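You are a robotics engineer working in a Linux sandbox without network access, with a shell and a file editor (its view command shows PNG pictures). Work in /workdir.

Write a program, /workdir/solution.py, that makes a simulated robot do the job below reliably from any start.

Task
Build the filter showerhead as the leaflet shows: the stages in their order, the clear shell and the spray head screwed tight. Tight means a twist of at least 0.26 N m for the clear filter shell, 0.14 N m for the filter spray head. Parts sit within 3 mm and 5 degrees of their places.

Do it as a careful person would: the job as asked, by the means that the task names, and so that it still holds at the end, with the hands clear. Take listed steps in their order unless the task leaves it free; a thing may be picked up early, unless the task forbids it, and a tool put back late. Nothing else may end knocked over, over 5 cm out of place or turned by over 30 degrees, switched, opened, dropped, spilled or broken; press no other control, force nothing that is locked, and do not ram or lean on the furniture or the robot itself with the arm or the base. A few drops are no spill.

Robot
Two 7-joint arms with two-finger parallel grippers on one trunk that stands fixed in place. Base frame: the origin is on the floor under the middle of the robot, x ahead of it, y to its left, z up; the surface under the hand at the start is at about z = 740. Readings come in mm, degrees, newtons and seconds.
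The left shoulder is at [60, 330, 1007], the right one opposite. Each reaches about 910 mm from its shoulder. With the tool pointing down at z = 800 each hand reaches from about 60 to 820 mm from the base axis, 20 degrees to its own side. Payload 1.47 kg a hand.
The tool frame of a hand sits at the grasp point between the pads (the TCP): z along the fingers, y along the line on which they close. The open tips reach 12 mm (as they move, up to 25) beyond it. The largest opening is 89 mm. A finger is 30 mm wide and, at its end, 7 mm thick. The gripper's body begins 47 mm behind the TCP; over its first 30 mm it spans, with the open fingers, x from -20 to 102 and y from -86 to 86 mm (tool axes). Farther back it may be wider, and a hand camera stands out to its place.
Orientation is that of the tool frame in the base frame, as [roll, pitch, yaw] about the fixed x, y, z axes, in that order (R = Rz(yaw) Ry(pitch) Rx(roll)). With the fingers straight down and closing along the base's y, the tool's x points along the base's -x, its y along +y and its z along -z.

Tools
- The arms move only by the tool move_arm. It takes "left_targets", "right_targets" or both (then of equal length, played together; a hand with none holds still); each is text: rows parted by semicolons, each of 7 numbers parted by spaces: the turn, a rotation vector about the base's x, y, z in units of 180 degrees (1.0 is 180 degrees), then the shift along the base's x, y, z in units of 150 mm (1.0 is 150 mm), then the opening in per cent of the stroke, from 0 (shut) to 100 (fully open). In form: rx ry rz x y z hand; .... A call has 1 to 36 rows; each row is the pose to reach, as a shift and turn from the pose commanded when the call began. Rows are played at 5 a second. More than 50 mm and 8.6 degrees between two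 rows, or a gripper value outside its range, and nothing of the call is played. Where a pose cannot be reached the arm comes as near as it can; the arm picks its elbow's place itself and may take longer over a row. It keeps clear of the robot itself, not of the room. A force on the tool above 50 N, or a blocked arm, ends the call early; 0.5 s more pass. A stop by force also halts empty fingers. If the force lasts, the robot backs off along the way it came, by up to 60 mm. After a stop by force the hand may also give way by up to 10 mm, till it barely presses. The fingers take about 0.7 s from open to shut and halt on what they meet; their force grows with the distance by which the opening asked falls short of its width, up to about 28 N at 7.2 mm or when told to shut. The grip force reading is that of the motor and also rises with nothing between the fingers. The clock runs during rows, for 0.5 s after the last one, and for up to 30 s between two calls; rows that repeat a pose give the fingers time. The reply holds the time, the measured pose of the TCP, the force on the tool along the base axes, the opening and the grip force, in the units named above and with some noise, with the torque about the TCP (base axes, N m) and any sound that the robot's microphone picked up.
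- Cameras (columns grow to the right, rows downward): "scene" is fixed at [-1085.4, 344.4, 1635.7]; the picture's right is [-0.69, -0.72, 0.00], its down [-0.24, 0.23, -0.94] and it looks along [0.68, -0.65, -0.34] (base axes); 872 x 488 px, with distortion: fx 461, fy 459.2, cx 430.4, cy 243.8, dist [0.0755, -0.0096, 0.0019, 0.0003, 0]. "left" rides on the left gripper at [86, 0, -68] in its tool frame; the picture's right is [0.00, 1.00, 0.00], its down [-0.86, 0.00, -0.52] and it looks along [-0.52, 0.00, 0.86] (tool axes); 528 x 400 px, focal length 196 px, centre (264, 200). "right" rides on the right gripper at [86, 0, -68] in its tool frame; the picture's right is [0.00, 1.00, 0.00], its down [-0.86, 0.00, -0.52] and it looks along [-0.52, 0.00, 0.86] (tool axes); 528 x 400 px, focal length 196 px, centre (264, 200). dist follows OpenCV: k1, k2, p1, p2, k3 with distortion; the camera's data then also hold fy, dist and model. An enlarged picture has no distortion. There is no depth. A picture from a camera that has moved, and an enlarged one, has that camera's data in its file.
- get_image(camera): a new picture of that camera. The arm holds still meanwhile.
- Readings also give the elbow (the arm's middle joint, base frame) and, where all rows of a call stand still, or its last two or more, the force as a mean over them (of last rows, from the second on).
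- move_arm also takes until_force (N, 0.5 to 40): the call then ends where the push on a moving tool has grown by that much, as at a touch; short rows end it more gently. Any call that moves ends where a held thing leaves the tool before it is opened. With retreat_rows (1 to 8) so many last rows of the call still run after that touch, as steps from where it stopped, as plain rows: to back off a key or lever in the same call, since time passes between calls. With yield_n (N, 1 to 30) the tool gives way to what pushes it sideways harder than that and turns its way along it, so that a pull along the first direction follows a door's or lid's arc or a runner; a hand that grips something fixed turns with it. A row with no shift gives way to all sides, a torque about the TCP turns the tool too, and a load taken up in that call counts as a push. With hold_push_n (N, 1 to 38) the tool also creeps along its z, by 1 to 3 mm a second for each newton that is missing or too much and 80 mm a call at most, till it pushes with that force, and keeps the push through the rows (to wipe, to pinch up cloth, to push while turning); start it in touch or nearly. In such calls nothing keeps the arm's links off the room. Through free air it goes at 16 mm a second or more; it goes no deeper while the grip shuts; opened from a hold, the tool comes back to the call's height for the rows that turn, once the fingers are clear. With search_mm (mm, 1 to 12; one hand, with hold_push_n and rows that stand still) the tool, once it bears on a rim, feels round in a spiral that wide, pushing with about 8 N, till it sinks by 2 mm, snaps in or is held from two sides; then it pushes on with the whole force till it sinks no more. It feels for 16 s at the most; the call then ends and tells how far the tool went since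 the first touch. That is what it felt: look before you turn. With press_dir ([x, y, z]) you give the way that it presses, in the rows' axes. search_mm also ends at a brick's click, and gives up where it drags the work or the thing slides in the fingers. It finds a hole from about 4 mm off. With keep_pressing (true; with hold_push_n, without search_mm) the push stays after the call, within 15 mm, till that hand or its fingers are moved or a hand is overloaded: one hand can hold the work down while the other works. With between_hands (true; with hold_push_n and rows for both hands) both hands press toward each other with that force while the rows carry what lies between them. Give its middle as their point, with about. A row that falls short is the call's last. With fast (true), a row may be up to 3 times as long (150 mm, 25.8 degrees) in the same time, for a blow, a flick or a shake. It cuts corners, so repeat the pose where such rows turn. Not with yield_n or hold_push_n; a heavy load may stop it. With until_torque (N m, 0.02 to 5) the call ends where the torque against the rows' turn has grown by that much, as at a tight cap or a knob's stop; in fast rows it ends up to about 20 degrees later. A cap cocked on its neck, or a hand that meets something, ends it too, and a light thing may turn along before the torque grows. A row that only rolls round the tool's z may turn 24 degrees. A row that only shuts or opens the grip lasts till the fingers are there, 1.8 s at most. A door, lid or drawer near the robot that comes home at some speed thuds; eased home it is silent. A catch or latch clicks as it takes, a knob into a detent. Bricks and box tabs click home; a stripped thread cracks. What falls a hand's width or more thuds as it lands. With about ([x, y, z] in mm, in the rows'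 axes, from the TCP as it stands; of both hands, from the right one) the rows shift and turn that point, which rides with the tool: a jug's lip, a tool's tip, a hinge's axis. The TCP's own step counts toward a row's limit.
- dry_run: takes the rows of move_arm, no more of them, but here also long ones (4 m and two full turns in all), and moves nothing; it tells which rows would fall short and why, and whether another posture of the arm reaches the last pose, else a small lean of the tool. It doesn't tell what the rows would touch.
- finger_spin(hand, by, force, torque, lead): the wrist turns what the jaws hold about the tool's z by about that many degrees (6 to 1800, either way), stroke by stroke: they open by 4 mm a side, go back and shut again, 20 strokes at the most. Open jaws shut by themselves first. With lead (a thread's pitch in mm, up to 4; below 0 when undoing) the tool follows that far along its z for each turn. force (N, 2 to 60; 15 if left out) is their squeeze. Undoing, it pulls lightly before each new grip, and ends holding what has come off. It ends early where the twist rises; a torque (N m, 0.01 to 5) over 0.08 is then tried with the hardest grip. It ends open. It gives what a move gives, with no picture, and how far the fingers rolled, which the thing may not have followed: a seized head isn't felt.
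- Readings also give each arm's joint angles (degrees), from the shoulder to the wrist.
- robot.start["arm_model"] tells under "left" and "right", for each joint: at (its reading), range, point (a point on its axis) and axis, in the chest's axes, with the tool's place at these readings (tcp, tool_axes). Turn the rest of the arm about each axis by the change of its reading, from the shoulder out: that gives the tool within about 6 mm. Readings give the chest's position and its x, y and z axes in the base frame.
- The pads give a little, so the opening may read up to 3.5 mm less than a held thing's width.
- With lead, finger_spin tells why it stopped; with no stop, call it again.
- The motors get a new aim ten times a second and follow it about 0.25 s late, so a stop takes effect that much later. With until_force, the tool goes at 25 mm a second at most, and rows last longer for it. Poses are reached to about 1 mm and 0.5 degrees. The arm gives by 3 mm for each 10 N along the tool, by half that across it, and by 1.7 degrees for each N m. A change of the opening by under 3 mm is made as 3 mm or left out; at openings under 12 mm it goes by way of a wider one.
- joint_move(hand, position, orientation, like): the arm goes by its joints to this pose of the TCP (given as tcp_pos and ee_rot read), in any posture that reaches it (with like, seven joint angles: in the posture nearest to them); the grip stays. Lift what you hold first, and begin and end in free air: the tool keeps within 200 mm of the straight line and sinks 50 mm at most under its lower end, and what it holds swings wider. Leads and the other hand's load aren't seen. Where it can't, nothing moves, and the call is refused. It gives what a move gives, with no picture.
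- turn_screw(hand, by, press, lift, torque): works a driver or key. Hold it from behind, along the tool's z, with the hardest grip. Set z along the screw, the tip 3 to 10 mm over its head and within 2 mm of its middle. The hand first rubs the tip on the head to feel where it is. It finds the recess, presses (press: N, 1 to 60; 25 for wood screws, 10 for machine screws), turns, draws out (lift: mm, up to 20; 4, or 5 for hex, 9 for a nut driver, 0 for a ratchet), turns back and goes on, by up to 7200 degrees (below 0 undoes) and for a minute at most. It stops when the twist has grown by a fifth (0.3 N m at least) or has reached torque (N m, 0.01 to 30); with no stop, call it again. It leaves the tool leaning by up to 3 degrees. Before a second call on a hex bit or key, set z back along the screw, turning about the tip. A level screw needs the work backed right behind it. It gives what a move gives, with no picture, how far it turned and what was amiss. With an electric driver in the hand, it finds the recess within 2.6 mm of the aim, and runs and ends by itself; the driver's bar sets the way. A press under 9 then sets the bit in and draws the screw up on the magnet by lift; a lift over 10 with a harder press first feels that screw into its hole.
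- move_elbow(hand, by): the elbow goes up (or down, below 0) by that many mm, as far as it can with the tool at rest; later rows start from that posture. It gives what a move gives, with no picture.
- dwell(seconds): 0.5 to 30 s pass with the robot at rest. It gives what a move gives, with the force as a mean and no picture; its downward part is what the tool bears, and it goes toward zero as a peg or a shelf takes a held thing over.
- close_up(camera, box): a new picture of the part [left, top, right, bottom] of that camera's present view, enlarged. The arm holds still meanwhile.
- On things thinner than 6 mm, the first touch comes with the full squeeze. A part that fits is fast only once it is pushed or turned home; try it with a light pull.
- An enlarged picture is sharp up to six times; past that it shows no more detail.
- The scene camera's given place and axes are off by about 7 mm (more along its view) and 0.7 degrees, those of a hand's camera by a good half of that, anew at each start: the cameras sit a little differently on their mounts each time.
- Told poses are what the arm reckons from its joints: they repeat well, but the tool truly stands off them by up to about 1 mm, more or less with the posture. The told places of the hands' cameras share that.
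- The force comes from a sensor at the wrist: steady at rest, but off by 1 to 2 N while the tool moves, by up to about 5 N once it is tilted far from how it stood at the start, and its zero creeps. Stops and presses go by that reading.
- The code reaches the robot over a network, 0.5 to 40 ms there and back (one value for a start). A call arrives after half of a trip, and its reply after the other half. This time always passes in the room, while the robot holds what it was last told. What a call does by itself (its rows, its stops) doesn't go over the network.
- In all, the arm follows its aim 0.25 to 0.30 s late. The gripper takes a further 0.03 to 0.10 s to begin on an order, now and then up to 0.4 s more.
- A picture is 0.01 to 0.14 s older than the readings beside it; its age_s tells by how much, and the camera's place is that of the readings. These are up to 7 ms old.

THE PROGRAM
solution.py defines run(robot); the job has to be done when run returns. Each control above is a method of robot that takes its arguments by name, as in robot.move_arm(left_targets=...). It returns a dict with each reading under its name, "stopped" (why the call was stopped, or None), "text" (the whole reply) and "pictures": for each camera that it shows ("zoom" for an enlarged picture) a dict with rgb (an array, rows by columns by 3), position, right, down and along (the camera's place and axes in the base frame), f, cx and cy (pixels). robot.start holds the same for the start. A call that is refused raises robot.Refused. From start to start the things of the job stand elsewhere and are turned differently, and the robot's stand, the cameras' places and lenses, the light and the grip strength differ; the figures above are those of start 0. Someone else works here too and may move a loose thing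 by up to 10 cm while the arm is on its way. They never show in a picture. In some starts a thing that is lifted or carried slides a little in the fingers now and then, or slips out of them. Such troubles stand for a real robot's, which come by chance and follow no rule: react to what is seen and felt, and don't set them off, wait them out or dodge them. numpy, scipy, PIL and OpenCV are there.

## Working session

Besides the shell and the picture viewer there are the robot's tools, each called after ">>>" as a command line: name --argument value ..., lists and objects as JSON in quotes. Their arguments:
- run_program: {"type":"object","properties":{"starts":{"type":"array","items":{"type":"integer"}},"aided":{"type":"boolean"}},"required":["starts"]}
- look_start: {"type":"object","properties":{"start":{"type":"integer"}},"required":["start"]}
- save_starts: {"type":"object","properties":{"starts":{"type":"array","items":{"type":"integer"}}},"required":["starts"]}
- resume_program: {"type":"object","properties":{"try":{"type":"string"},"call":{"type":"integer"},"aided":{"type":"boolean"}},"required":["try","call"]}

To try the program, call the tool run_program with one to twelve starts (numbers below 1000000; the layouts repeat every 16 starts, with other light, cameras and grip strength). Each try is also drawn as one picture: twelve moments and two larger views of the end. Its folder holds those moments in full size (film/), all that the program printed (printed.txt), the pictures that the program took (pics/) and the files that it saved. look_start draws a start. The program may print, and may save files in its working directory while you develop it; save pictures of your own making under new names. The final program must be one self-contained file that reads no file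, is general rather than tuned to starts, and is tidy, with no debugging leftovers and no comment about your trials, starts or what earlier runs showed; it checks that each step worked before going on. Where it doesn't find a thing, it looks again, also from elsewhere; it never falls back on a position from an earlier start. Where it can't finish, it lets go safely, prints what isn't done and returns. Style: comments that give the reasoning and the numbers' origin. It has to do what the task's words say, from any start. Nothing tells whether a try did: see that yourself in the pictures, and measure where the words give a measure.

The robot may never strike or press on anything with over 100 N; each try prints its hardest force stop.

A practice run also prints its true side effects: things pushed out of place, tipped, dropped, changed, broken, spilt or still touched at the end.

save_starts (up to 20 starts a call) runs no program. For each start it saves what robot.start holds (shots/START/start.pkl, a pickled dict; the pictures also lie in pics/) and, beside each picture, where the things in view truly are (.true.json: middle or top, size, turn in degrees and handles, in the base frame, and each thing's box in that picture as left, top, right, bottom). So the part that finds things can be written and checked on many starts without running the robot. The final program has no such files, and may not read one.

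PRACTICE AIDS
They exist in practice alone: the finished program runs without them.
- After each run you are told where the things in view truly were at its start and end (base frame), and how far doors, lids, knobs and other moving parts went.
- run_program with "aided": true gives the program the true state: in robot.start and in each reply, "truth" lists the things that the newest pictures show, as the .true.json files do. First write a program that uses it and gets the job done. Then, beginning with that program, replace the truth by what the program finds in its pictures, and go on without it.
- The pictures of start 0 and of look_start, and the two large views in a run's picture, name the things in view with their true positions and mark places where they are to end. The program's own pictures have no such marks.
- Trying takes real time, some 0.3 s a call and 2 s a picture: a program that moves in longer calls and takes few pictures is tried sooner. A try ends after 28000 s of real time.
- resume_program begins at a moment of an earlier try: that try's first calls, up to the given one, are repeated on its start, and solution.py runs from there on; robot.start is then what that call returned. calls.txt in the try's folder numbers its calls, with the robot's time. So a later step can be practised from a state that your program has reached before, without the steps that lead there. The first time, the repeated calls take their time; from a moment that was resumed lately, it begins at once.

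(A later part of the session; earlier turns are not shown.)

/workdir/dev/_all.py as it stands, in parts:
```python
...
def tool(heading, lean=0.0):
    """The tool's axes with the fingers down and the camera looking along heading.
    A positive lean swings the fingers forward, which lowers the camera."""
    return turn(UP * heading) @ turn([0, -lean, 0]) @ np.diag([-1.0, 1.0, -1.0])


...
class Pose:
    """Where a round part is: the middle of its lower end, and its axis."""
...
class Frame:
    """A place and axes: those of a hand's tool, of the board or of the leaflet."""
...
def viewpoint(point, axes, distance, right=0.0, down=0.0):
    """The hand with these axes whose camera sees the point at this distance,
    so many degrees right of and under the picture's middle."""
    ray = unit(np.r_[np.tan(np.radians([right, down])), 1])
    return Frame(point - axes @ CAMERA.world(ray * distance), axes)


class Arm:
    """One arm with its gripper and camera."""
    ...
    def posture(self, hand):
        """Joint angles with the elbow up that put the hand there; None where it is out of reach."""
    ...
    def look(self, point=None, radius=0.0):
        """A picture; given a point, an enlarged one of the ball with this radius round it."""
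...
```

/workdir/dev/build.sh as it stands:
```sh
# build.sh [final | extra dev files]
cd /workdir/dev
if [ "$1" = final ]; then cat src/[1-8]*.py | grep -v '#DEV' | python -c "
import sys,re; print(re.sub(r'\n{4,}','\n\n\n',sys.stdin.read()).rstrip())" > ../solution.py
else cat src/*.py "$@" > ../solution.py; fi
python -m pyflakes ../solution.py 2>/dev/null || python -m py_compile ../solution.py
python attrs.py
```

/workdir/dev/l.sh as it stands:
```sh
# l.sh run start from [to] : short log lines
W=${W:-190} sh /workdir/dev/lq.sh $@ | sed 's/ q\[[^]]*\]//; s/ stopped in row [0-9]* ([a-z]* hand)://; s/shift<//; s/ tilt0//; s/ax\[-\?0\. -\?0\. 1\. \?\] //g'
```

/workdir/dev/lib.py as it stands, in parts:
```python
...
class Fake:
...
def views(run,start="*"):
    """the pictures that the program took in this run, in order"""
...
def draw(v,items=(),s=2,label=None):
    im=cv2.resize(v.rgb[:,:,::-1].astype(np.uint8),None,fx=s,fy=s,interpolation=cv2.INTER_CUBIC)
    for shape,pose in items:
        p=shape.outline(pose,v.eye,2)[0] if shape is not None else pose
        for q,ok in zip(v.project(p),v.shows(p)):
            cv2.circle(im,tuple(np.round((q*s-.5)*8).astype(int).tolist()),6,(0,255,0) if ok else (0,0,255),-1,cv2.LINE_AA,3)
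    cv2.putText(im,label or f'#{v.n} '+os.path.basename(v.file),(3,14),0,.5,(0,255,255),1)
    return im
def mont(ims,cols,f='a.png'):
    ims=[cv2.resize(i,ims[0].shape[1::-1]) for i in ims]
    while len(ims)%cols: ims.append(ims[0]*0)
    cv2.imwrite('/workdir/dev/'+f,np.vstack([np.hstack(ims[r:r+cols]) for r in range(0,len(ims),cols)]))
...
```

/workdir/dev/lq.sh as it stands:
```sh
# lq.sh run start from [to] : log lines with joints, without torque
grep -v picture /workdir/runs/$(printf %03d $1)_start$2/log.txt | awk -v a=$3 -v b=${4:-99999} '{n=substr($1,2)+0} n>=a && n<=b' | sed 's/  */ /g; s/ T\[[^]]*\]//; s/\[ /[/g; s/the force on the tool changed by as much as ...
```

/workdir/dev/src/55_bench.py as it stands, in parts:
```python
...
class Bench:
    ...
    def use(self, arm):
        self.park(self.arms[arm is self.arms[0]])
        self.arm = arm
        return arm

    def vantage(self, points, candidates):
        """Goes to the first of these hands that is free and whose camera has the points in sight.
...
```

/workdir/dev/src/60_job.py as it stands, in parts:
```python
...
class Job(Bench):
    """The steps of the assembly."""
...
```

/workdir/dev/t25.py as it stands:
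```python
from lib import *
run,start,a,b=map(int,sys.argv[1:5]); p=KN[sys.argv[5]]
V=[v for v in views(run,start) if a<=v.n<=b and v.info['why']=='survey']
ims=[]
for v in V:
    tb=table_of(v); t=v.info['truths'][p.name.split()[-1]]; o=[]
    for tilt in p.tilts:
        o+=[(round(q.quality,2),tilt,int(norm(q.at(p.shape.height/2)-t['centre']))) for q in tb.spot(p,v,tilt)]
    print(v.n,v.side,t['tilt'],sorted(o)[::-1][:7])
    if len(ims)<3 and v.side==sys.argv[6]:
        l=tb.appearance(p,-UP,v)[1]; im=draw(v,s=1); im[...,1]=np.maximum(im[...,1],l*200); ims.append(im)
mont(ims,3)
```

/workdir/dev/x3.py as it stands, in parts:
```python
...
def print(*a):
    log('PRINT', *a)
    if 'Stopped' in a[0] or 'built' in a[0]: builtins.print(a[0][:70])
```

```bash
cd /workdir/dev && grep -h 'out of reach' ../runs/05[2]*/log.txt ../runs/049*/log.txt | sed 's/  */ /g; s/ F\[.*g[0-9.]* q/ q/; s/ t[0-9./]* / /' | cut -c1-330; grep -h 'PLACING shell' ../runs/052*/log.txt ../runs/049*/log.txt | awk '{printf "%s/w%s ", $4, $6}'; cat > t26.py <<'E'
from lib import *
r=Fake(6); L,R=Arm(r,'left'),Arm(r,'right')
print(L.posture(Frame([348.6,-120.4,979.6],tool(225,-80))), R.posture(Frame([309.4,82.4,964.5],tool(-211,-55))), R.posture(Frame([309.4,82.4,964.5],tool(-225,-70))))
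print(L.model['point'],L.model['axis'],L.model['at'])
E
python t26.py
```

```text
#339 follow<travel<vantage<seen_on_stack r p[468. 57.9 900.5] w90 tilt10 q[175 -64 -94 86 -66 98 -10] right hand out of reach, approached as far as the arm can: row 5 (row 5: joint 1 at its end (1 is at the shoulder); short by 37.0 mm and 5.0 degrees)
#340 shift<travel<vantage<seen_on_stack r p[469.5 56.2 912.8] w90 tilt10 q[175 -63 -93 85 -65 99 -11] right hand out of reach, approached as far as the arm can: row 1 (row 1: joint 1 at its end (1 is at the shoulder); short by 21.0 mm and 0.0 degrees)
#602 follow<travel<vantage<locate_stack l p[ 348.6 -120.4 979.6] w225 tilt80 q[ 63 50 32 73 -78 129 134] left hand out of reach, approached as far as the arm can: row 18 (row 18: the arm would meet the other arm; short by 15.0 mm and 0.0 degrees)
#604 shift<travel<vantage<locate_stack l p[ 331.4 401.8 1067.5] w225 tilt81 q[ 68 -85 -13 181 -90 112 100] left hand out of reach, approached as far as the arm can: row 14 (row 14: joint 4 at its end (1 is at the shoulder); short by 28.0 mm and 0.0 degrees)
#657 follow<travel<vantage<locate_stack r p[310.2 67.8 923.1] w203 tilt55 q[-31 -41 102 124 -19 54 108] right hand out of reach, approached as far as the arm can: row 2 (row 2: the arm would meet the other arm; short by 14.0 mm and 6.0 degrees)
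#662 follow<travel<vantage<locate_stack r p[302.2 57.3 962.6] w206 tilt62 q[-27 -40 100 122 -25 63 111] right hand out of reach, approached as far as the arm can: row 5 (row 5: the arm would meet the other arm; short by 22.0 mm and 7.0 degrees)
#686 follow<travel<vantage<locate_stack r p[310.1 73.5 927.1] w205 tilt57 q[ 38 22 49 115 -66 92 139] right hand out of reach, approached as far as the arm can: row 2 (row 2: the arm would meet the other arm; short by 9.0 mm and 4.0 degrees)
#691 follow<travel<vantage<locate_stack r p[302.7 58.1 963.2] w207 tilt62 q[-28 -40 100 121 -25 64 112] right hand out of reach, approached as far as the arm can: row 5 (row 5: the arm would meet the other arm; short by 20.0 mm and 6.0 degrees)
#704 follow<travel<vantage<locate_stack r p[309.4 82.4 964.5] w211 tilt55 q[ 36 24 53 107 -62 99 137] right hand out of reach, approached as far as the arm can: row 4 (row 4: the arm would meet the other arm; short by 14.0 mm and 7.0 degrees)
#297 follow<travel<vantage<seen_on_stack l p[521.9 -7.7 947.9] w90 tilt15 q[175 -62 -92 75 -68 109 -19] left hand out of reach, approached as far as the arm can: row 9 (row 9: joint 1 at its end (1 is at the shoulder); short by 6.0 mm and 0.0 degrees)
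#298 shift<travel<vantage<seen_on_stack l p[522.3 -5.6 952.7] w90 tilt15 q[175 -62 -92 75 -67 109 -20] left hand out of reach, approached as far as the arm can: row 1 (row 1: joint 1 at its end (1 is at the shoulder); short by 35.0 mm and 0.0 degrees)
73/w75 31/w90 81/w225 82/w255 66/w90 74/w225 74/w225 74/w225 61/w60 73/w75 71/w90 69/w75 75/w60 89/w255 67/w75 75/w75 [ 82.41  45.45  -0.77  74.62 -60.05 114.88 129.98] [ 81.43  15.87  -0.26 108.34 -49.41  86.15 129.84] [ 83.45  32.47  -0.21  91.14 -50.46 107.13 136.76]
[[ 60.  330.    0. ]
 [ 60.  330.    0. ]
 [ 19.3 557.1 180.6]
 [ 58.6 540.  211. ]
 [319.8 329.3 314.4]
 [319.8 329.3 314.4]
 [372.5 274.7 217.4]] [[ 0.    0.   -1.  ]
 [ 0.98  0.18  0.  ]
 [ 0.14 -0.78 -0.62]
 [ 0.65  0.54 -0.53]
 [-0.69  0.72 -0.11]
 [ 0.72  0.69  0.  ]
 [ 0.   -0.    1.  ]] [  79.84  -51.94  -42.78  125.49  -32.58   96.5  -133.99]
```

```bash
cd /workdir/dev && sh lq.sh 52 61 630 707 | grep ' l t' | cut -c1-150; sh lq.sh 52 61 655 657 | cut -c1-150; echo; sh l.sh 52 57 200 520 | grep -E 'STACK|LOWERED|PRINT' | sed 's/\] \[[^]]*\]/]/' | cut -c1-130; echo; sh l.sh 52 59 205 209 | cut -c1-260;  sh l.sh 52 59 278 281 | cut -c1-220; sh l.sh 52 60 537 539 | cut -c1-220
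```

```text
#642 follow<travel<survey<fetch l t1280 p[394.8 355.7 1087.8] w90 tilt28 F[-0.4 -0.2 0.2] op52.8 g0.2 q[-19 -22 -3 121 25 92 -114]
#646 follow<travel<park<use l t1292 p[330.2 429.4 1068.1] w60 tilt0 F[-0.2 0. 0.3] op52.8 g0.1 q[-18 -37 -1 133 -1 84 -139]
#670 follow<travel<survey<fetch l t1347 p[394.1 356. 1088. ] w90 tilt28 F[-0.2 -0.2 0.5] op52.8 g0.1 q[-19 -22 -3 122 24 92 -114]
#673 follow<travel<park<use l t1353 p[330.4 429.5 1067.5] w60 tilt0 F[0.1 0. 0.6] op52.8 g0.0 q[-18 -38 -1 133 -1 84 -140]
#694 follow<travel<survey l t1402 p[394.6 355.8 1088.6] w90 tilt28 F[-0.5 -0.4 0.4] op52.8 g0.1 q[-19 -22 -4 122 25 92 -113]
#655 shift<pick<_chaos<fetch r t1305 p[370.7 -201.6 795.2] w91 tilt19 F[0.1 0.2 -0.8] op53.1 g28.2 q[-15 2 45 147 -25 44 -39]
#655 PLACING shell 74 winding 225 fall 0.0
#656 follow<travel<vantage<locate_stack r t1311 p[313.2 53.2 916.7] w197 tilt52 F[0.1 -0.2 -0.9] op53.1 g27.7 q[-23 -49 93 133 -4 42 92]
#657 follow<travel<vantage<locate_stack r t1313 p[310.2 67.8 923.1] w203 tilt55 F[0.2 0. -0.9] op53.1 g27.9 q[-31 -41 102 124 -19 54 108] right hand o

#201 STACK seal [0. 0. -9.] ax[-0.3 0.3 0.9] q0.00 ERR[148.9 -46.2 20.3] true tilt 0 yaw -88.0 colour 0.0
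#203 STACK seal [0. 0. -9.] ax[-0.3 0.3 0.9] q0.00 ERR[148.9 -46.2 20.3] true tilt 0 yaw -88.0 colour 0.0
#228 LOWERED seal short -0.0 ERR[-1.1 -0.7 -0.5] true tilt 1 yaw -102.0
#232 STACK seal [0. 0. 12.5] ax[-0.02 0.04 1. ] q0.92 ERR[-2.3 0.3 1. ] true tilt 2 yaw -101.0 colour 0.83
#299 STACK seal [0. 0. -2.] ax[0.09 -0.09 0.99] q0.96 ERR[-2. -1. -2.6] true tilt 1 yaw -104.0 colour 0.84
#302 STACK seal [0. 0. 0.5] ax[0.09 0.09 0.99] q0.94 ERR[-2. -0.6 -0.1] true tilt 1 yaw -104.0 colour 0.84
#326 STACK seal [0. 0. -3.] ax[0.04 -0.1 0.99] q0.98 ERR[-2.1 -1. -3.6] true tilt 0 yaw -103.0 colour 0.87
#329 STACK seal [0. 0. 0.] ax[0.1 0.04 0.99] q0.96 ERR[-2. -0.7 -0.6] true tilt 0 yaw -103.0 colour 0.87
#353 STACK seal [0. 0. -3.5] ax[-0.14 0.12 0.98] q0.96 ERR[-2.5 -0.6 -4.1] true tilt 0 yaw -104.0 colour 0.92
#356 STACK seal [0. 0. 0.] ax[0.04 0.09 1. ] q0.94 ERR[-2.1 -0.6 -0.5] true tilt 0 yaw -104.0 colour 0.88
#378 STACK seal [0. 0. -5.] ax[0.09 -0.17 0.98] q0.97 ERR[-2. -1.2 -5.6] true tilt 0 yaw -103.0 colour 0.9
#381 STACK seal [0. 0. 0.] ax[0.09 0.04 1. ] q0.97 ERR[-2. -0.7 -0.5] true tilt 0 yaw -103.0 colour 0.88
#404 STACK seal [0. 0. -5.5] ax[-0.19 0.09 0.98] q0.96 ERR[-2.6 -0.6 -6.1] true tilt 0 yaw -104.0 colour 0.92
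#407 STACK seal [0. 0. -1.5] ax[0.14 0.05 0.99] q0.90 ERR[-1.9 -0.7 -2.1] true tilt 0 yaw -104.0 colour 0.91
#428 STACK seal [0. 0. -6.5] ax[-0.22 0.12 0.97] q0.95 ERR[-2.7 -1.6 -7.1] true tilt 0 yaw -104.0 colour 0.92
#431 STACK seal [0. 0. 0.] ax[0.04 0.09 1. ] q0.93 ERR[-2.1 -1.6 -0.5] true tilt 0 yaw -104.0 colour 0.86
#455 STACK seal [0. 0. -7.5] ax[0.15 -0.23 0.96] q0.95 ERR[-1.9 -1.3 -8.1] true tilt 0 yaw -104.0 colour 0.93
#458 STACK seal [0. 0. 1.] ax[0.12 0.05 0.99] q0.95 ERR[-2. -0.7 0.4] true tilt 0 yaw -104.0 colour 0.85
#482 STACK seal [0. 0. -1.] ax[-0.04 0.1 0.99] q0.94 ERR[-2.3 -1.6 -1.6] true tilt 0 yaw -104.0 colour 0.81
#485 STACK seal [0. 0. -6.] ax[0.24 -0.05 0.97] q0.95 ERR[-1.7 -1.9 -6.6] true tilt 0 yaw -104.0 colour 0.9
#489 STACK seal [0. 0. -2.5] ax[0.05 0.19 0.98] q0.94 ERR[-2.1 -1.4 -3.1] true tilt 0 yaw -104.0 colour 0.89
#509 PRINT Trouble with the seal: it isn't in sight.
#509 PRINT Stopped: the seal can't be put in its place. Not in place: seal, lower screen, cotton stage, copper stage, carbon stage

#205 lower<pick<_chaos r t397 p[346.8 110.6 782.6] w165 tilt48 F[0.2 -0.8 2.8] op23.1 g0.1
#206 THERE [-0.83 -0.29 -0.01] [360.5 85.8 754.5] q0.82 ERR[0.5 0.8 -0.4] true tilt 0 yaw -88.0
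#207 grip<pick<_chaos r t399 p[347. 110.2 782.4] w165 tilt48 F[-0.3 0. 0.7] op2.7 g24.5
#208 pick<_chaos<fetch r t400 p[347.4 110.3 802.1] w165 tilt48 F[-0.1 -0.2 0.2] op2.7 g25.1
#208 PLACING seal 65 winding 90 fall 15.7
#209 follow<travel<vantage<locate_stack r t403 p[371.1 42.9 866.8] w133 tilt7 F[0. -0.4 0. ] op0.0 g22.3 the held thing left the too
#209 PRINT Trouble with the seal: the arm was stopped on its way: the held thing left the tool; the commanded pose is now the measured one.
#278 settle<press r t540 p[470. -12. 821.8] w90 F[-0.2 -0.3 0.5] op45.6 g0.1
#279 lower<press r t542 p[469.7 -11. 803.9] w90 F[-1. -0.7 7.9] op46.5 g0.8
#280 lower<press r t543 p[469.8 -11.3 804.4] w90 F[0. 0.4 2.1] op45.9 g0.2
#281 grip<press r t545 p[469.6 -11.1 805.1] w90 F[0.6 0.6 1.8] op43.5 g2.3 the held thing left the tool; the commanded p
#281 PRINT Trouble with the seal: the arm was stopped on its way: the held thing left the tool; the commanded pose is now the measured one.
#537 grip<pick<_chaos r t1089 p[580.6 46.5 773.8] w90 F[-0.5 -0.7 0. ] op43.9 g28.2
#538 pick<_chaos<fetch r t1090 p[580.6 46.4 794.2] w90 F[-0.4 -0.5 -0.2] op41.2 g2.4
#538 PLACING mineral stage 10 winding 90 fall 0.0
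#539 follow<travel<vantage<locate_stack r t1091 p[580.8 46.5 798.3] w90 F[-0.4 -0.4 0.1] op0.0 g20.1 the held thing left the tool;
#539 PRINT Trouble with the mineral stage: the arm was stopped on its way: the held thing left the tool; the commanded pose is now the measured one.
```

```bash
cd /workdir/dev && F='PLAN|INSPECT|THERE|lower<|grip<pick'; (sh l.sh 52 48 138 147 | grep -E "$F"; sh l.sh 52 54 370 378 | grep -E "$F"; sh l.sh 52 61 326 334 | grep -E "$F";  sh l.sh 52 54 515 546 | grep -E "INSPECT|candidate"; sh l.sh 52 50 512 530 | grep -E "INSPECT|candidate"; sh l.sh 52 57 205 228 | grep LOCATE) | cut -c1-185; cat > t27.py <<'E'
from lib import *
ims=[]
for a in sys.argv[2:]:
    s,n=map(int,a.split(':')); v=[v for v in views(int(sys.argv[1]),s) if v.n<=n][-1]; i=v.info
    it=[(KN[i['part']].shape,Pose(*i['loose'][i['part']]))] if i['part'] in i['loose'] and i['why']!='survey' else []
    ims.append(draw(v,it,s=0.75,label=f"{s} #{v.n} {i['why']}"))
mont(ims,4)
E
python t27.py 52 48:147 54:378 61:334 54:524 50:521 49:495 55:211 50:683 60:786 63:605 60:284 55:108
```

```text
#142 PLAN base right 84 hold [-45. 0. 77.9] ax[0.5 0. -0.87] q0.00 winding 89 gap 30
#144 INSPECT base [388.4 -116.2 767.6] ax[-0.03 0.95 0.31] q0.54 -> [392.3 -123.9 778.3] ax[-0.12 0.99 -0.07] q0.94 ERR[0.9 0.4 -0. ] true tilt 94 yaw 10.0
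#146 lower<pick<_chaos r t290 p[381. -35. 807.4] w83 tilt64 F[3.4 0.9 -0.5] op31.2 g0.0 (force)
#147 lower<pick<_chaos r t291 p[381. -35.2 807. ] w83 tilt64 F[3.7 0.7 -0.3] op30.7 g0.0 (force)
#373 PLAN carbon stage right 28 hold [0. 0. 26.3] ax[0. 0. -1.] q0.00 winding 30 gap 62.9
#375 INSPECT carbon stage [385.7 -134.7 747.2] q0.83 -> [386.2 -133.9 747.2] q0.91 ERR[0.2 0.1 -0.8] true tilt 0 yaw 153.0
#377 lower<pick<_chaos r t744 p[386.5 -134.7 782.6] w30 F[-0.7 -0.3 1.2] op62.7 g0.5 (force)
#378 lower<pick<_chaos r t745 p[386.4 -134.5 782.6] w30 F[-0.9 0.1 1.1] op62.7 g0.6 (force)
#327 INSPECT lower screen [345.6 219.9 750.7] ax[0.12 0.08 0.99] q0.93 -> [347.1 220.1 750.4] ax[0.09 0.2 0.98] q0.73 ERR[1.3 0.5 -1.6] true tilt 11 yaw -89.0
#333 lower<pick<_chaos l t702 p[349. 224.1 774.7] w34 tilt12 F[-1. 0.2 2.2] op62.4 g0.8 (force)
#334 lower<pick<_chaos l t703 p[348.9 224.1 774.7] w34 tilt12 F[-1.1 0.2 2.5] op62.4 g0.2 (force)
#520 candidate upper screen [374.6 -348.9 739.1] q0.98 -> [374.7 -348.5 738.9] q0.68 ERR[-0.3 -0.5 -1.1] true tilt 0 yaw -90.0
#521 candidate shell [605.7 -75.8 776.9] ax[-0.5 -0.87 -0.02] q0.81 -> [609.3 -77.3 776.3] ax[-0.56 -0.83 -0.01] q0.83 ERR[-0. -1.1 -0.6] true tilt 92 yaw -37.0
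#524 INSPECT upper screen [374.7 -348.5 738.9] q0.68 -> [377.1 -347.5 739. ] q0.36 ERR[2.1 0.5 -1. ] true tilt 0 yaw -90.0
#531 INSPECT upper screen [374.7 -348.5 738.9] q0.68 -> [377.1 -347.6 739. ] q0.31 ERR[2.1 0.4 -1. ] true tilt 0 yaw -90.0
#538 INSPECT upper screen [374.7 -348.5 738.9] q0.68 -> [377.2 -347.6 739. ] q0.40 ERR[2.2 0.4 -1. ] true tilt 0 yaw -90.0
#545 INSPECT upper screen [374.7 -348.5 738.9] q0.68 -> [375.3 -348.9 738.9] q0.62 ERR[0.3 -0.9 -1.1] true tilt 0 yaw -90.0
#518 candidate upper screen [381.4 -283. 746.9] q0.93 -> [381.4 -283.6 746.9] q0.67 ERR[-0.6 0.4 -1.1] true tilt 0 yaw -92.0
#521 INSPECT upper screen [381.4 -283.6 746.9] q0.67 -> [383.1 -283.4 746.8] q0.47 ERR[1.1 0.6 -1.2] true tilt 0 yaw -92.0
#528 INSPECT upper screen [381.4 -283.6 746.9] q0.67 -> [381.4 -284.6 747.1] q0.89 ERR[-0.6 -0.6 -0.9] true tilt 0 yaw -92.0
#220 LOCATE [0.25 -0.98 0.53] [548.7 54.3 747.9] q0.77 ERR[-1.2 0.2 -0.1] true tilt 0 yaw -87.0
```

View /workdir/dev/a.png

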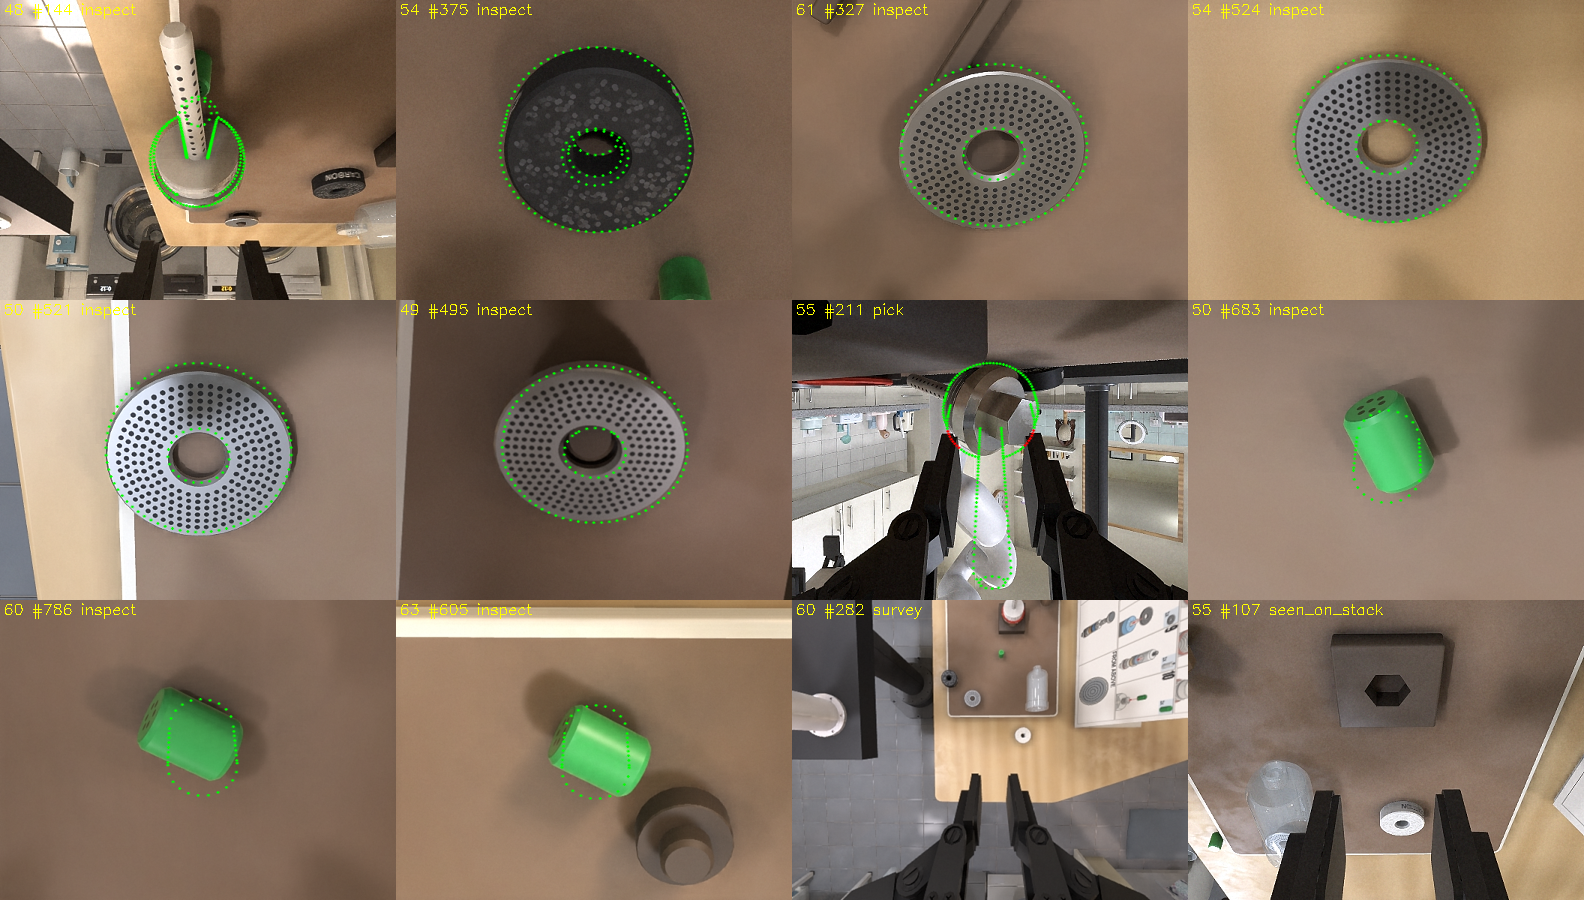

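```bash
cd /workdir/dev && cat > x4.py <<'E'
def _build(self):
    arm = self.use(self.arms[1]); p = np.array([504., -272, 755])
    for w in (40, 100, 160, 220, 280):
        if self.vantage(p[None], [viewpoint(p, tool(-w, 15), 200)]): arm.look(p, 20)
    raise SystemError
Job.build = _build
E
python resume.py 52 50 683 x4.py; grep -E 'restrictor' ../runs/052_start54/log.txt | sed 's/  */ /g' | cut -c1-150 | awk '{n=substr($1,2)+0} n<380' | grep -v 'still restrictor 0.[5-9]' | tail -8; python t25.py 52 55 108 160 base left; sh l.sh 52 55 108 160 | grep 'candidate base' | sort -t q -k3 | tail -4 | cut -c1-180;  sh l.sh 52 60 240 300 | grep -E 'candidate seal' | cut -c1-150 | sort -t q -k3 | tail -5
```

```text
unknown attrs: []
unused: [] []
#65 candidate restrictor [ 438.1 -137. 747.1] ax[0. 0. 1.] q0.92 -> [ 437.6 -137.9 747.2] ax[-0. 0. 1.] q0.88 ERR[-0.4 -0.9 -0.8] true tilt 0 yaw -26.
#65 LATER restrictor 35.0
115 left 104 [(0.55, 52, 182), (0.51, 104.5, 190), (0.5, 52, 29), (0.47, 104.5, 55), (0.46, 104.5, 183), (0.45, 52, 168), (0.45, 52, 73)]
116 right 104 [(0.49, 52, 83), (0.48, 104.5, 32), (0.42, 104.5, 272), (0.42, 52, 278), (0.41, 104.5, 141), (0.41, 52, 159), (0.4, 0, 286)]
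125 left 104 [(0.56, 52, 31), (0.54, 104.5, 56), (0.5, 52, 238), (0.49, 0, 179), (0.48, 104.5, 248), (0.48, 104.5, 166), (0.46, 104.5, 218)]
126 right 104 [(0.49, 104.5, 501), (0.48, 52, 381), (0.47, 0, 49), (0.46, 104.5, 421), (0.45, 52, 74), (0.44, 104.5, 280), (0.43, 104.5, 136)]
141 left 104 [(0.96, 0, 324), (0.62, 52, 150), (0.58, 104.5, 144), (0.55, 104.5, 58), (0.55, 52, 38), (0.52, 104.5, 237), (0.5, 0, 119)]
142 right 104 [(0.62, 0, 511), (0.53, 104.5, 187), (0.53, 52, 206), (0.52, 52, 473), (0.52, 0, 194), (0.51, 104.5, 526), (0.47, 104.5, 319)]
152 left 104 [(0.58, 104.5, 61), (0.57, 52, 33), (0.54, 0, 244), (0.53, 52, 427), (0.52, 104.5, 237), (0.52, 52, 248), (0.52, 52, 203)]
153 right 104 [(0.55, 0, 316), (0.53, 52, 179), (0.5, 104.5, 525), (0.5, 104.5, 252), (0.5, 0, 504), (0.48, 52, 474), (0.48, 52, 85)]
#144 candidate base [319.1 113.1 751. ] ax[0.39 0.68 0.62] q0.62 -> [332.4 93. 750.7] ax[0.31 0.72 0.62] q0.28 ERR[-63.5 112.9 20.5] true tilt 104 yaw -164.0
#148 candidate base [414.5 -29.3 759. ] ax[0.39 0.68 0.62] q0.55 -> [411.3 -17.7 757.8] ax[0.22 0.74 0.64] q0.37 ERR[9.7 3.5 28.5] true tilt 104 yaw -164.0
#155 candidate base [412.9 -31.5 759. ] ax[0.27 0.74 0.62] q0.57 -> [419.2 -19.8 762.4] ax[-0.03 0.86 0.52] q0.40 ERR[2.4 8.4 25.8] true tilt 104 yaw -164.0
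#159 candidate base [191.9 443.1 751. ] ax[0.39 -0.68 0.62] q0.53 -> [211.2 431.2 751.1] ax[0.36 -0.7 0.61] q0.41 ERR[-181.8 364.3 20.6] true tilt 104 yaw -164.0
```

View /workdir/dev/a.png

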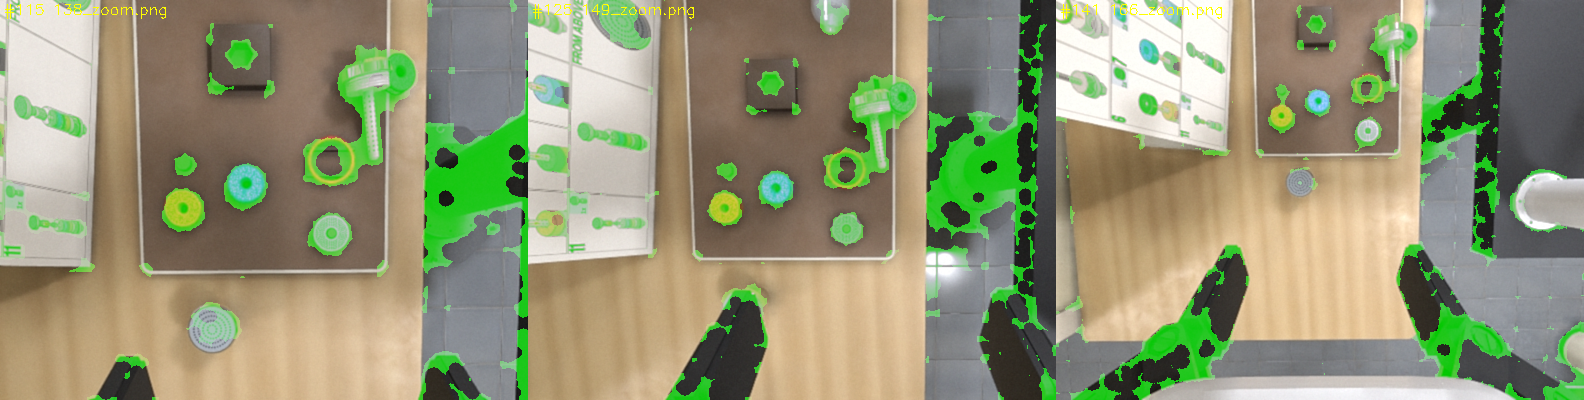

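>>> resume_program --try "052_start50" --call 683 --aided true

```text
start 50: the program ran to its end; ended at 1329 s after 0 calls; force stops 0; side effects: none; picture: runs/053_start50/film.png
truly, at the start (base frame, mm): shower filter base middle [480.0, -146.0, 809.0], turned -80.0 degrees; filter housing seal middle [443.0, -18.0, 757.0], turned -92.0 degrees; steel filter screen middle [446.0, 73.0, 758.0], turned -92.0 degrees; cotton filter stage middle [674.0, -412.0, 754.0], turned -47.0 degrees; copper filter stage middle [605.0, 23.0, 755.0], turned -136.0 degrees; carbon filter stage middle [538.0, -240.0, 755.0], turned 88.0 degrees; mineral filter stage middle [514.0, 152.0, 747.0], turned 65.0 degrees; steel filter screen middle [434.0, -357.0, 758.0], turned -92.0 degrees; flow restrictor middle [476.0, -214.0, 757.0], turned -156.0 degrees; clear filter shell middle [648.0, -291.0, 775.0], turned 177.0 degrees; filter spray head middle [639.0, -203.0, 780.0], turned 4.0 degrees; brown work board middle [525.0, -145.0, 752.0], turned -92.0 degrees; shower filter leaflet middle [859.0, -185.0, 873.0], turned -98.0 degrees
truly, at the end (base frame, mm): shower filter base middle [550.0, -145.0, 809.0], turned -95.0 degrees; filter housing seal middle [551.0, -145.0, 780.0], turned -135.0 degrees; steel filter screen middle [550.0, -145.0, 794.0], turned -94.0 degrees; cotton filter stage middle [550.0, -145.0, 803.0], turned -75.0 degrees; copper filter stage middle [550.0, -145.0, 817.0], turned -141.0 degrees; carbon filter stage middle [550.0, -145.0, 831.0], turned 156.0 degrees; mineral filter stage middle [550.0, -145.0, 845.0], turned 65.0 degrees; steel filter screen middle [550.0, -145.0, 854.0], turned -95.0 degrees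; flow restrictor middle [504.0, -272.0, 755.0], turned -141.0 degrees; clear filter shell middle [550.0, -145.0, 837.0], turned 104.0 degrees; filter spray head middle [639.0, -202.0, 780.0], turned 4.0 degrees; brown work board middle [525.0, -144.0, 752.0], turned -92.0 degrees; shower filter leaflet middle [859.0, -185.0, 873.0], turned -98.0 degrees
683 calls 0 pictures 1 s, cpu 3
```

```bash
cd /workdir && wc -l dev/src/* && cat dev/build.sh && cat dev/ed.py
```

```text
  132 dev/src/10_head.py
  333 dev/src/20_view.py
  236 dev/src/30_arm.py
   80 dev/src/35_parts.py
  218 dev/src/40_table.py
  133 dev/src/50_plan.py
  263 dev/src/55_bench.py
  315 dev/src/60_job.py
   75 dev/src/90_dev.py
 1785 total
# build.sh [final | extra dev files]
cd /workdir/dev
if [ "$1" = final ]; then cat src/[1-8]*.py | grep -v '#DEV' | python -c "
import sys,re; print(re.sub(r'\n{4,}','\n\n\n',sys.stdin.read()).rstrip())" > ../solution.py
else cat src/*.py "$@" > ../solution.py; fi
python -m pyflakes ../solution.py 2>/dev/null || python -m py_compile ../solution.py
python attrs.py
def sub(f,a,b,new):
    f='/workdir/dev/src/'+f; s=open(f).read(); i=s.index(a); j=s.index(b,i) if b else len(s); open(f,'w').write(s[:i]+new+s[j:])
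def rep(f,a,b):
    f='/workdir/dev/src/'+f; s=open(f).read(); assert a in s,a; open(f,'w').write(s.replace(a,b))
H,V,A,P,T,L,B,J,D='10_head.py 20_view.py 30_arm.py 35_parts.py 40_table.py 50_plan.py 55_bench.py 60_job.py 90_dev.py'.split()
```

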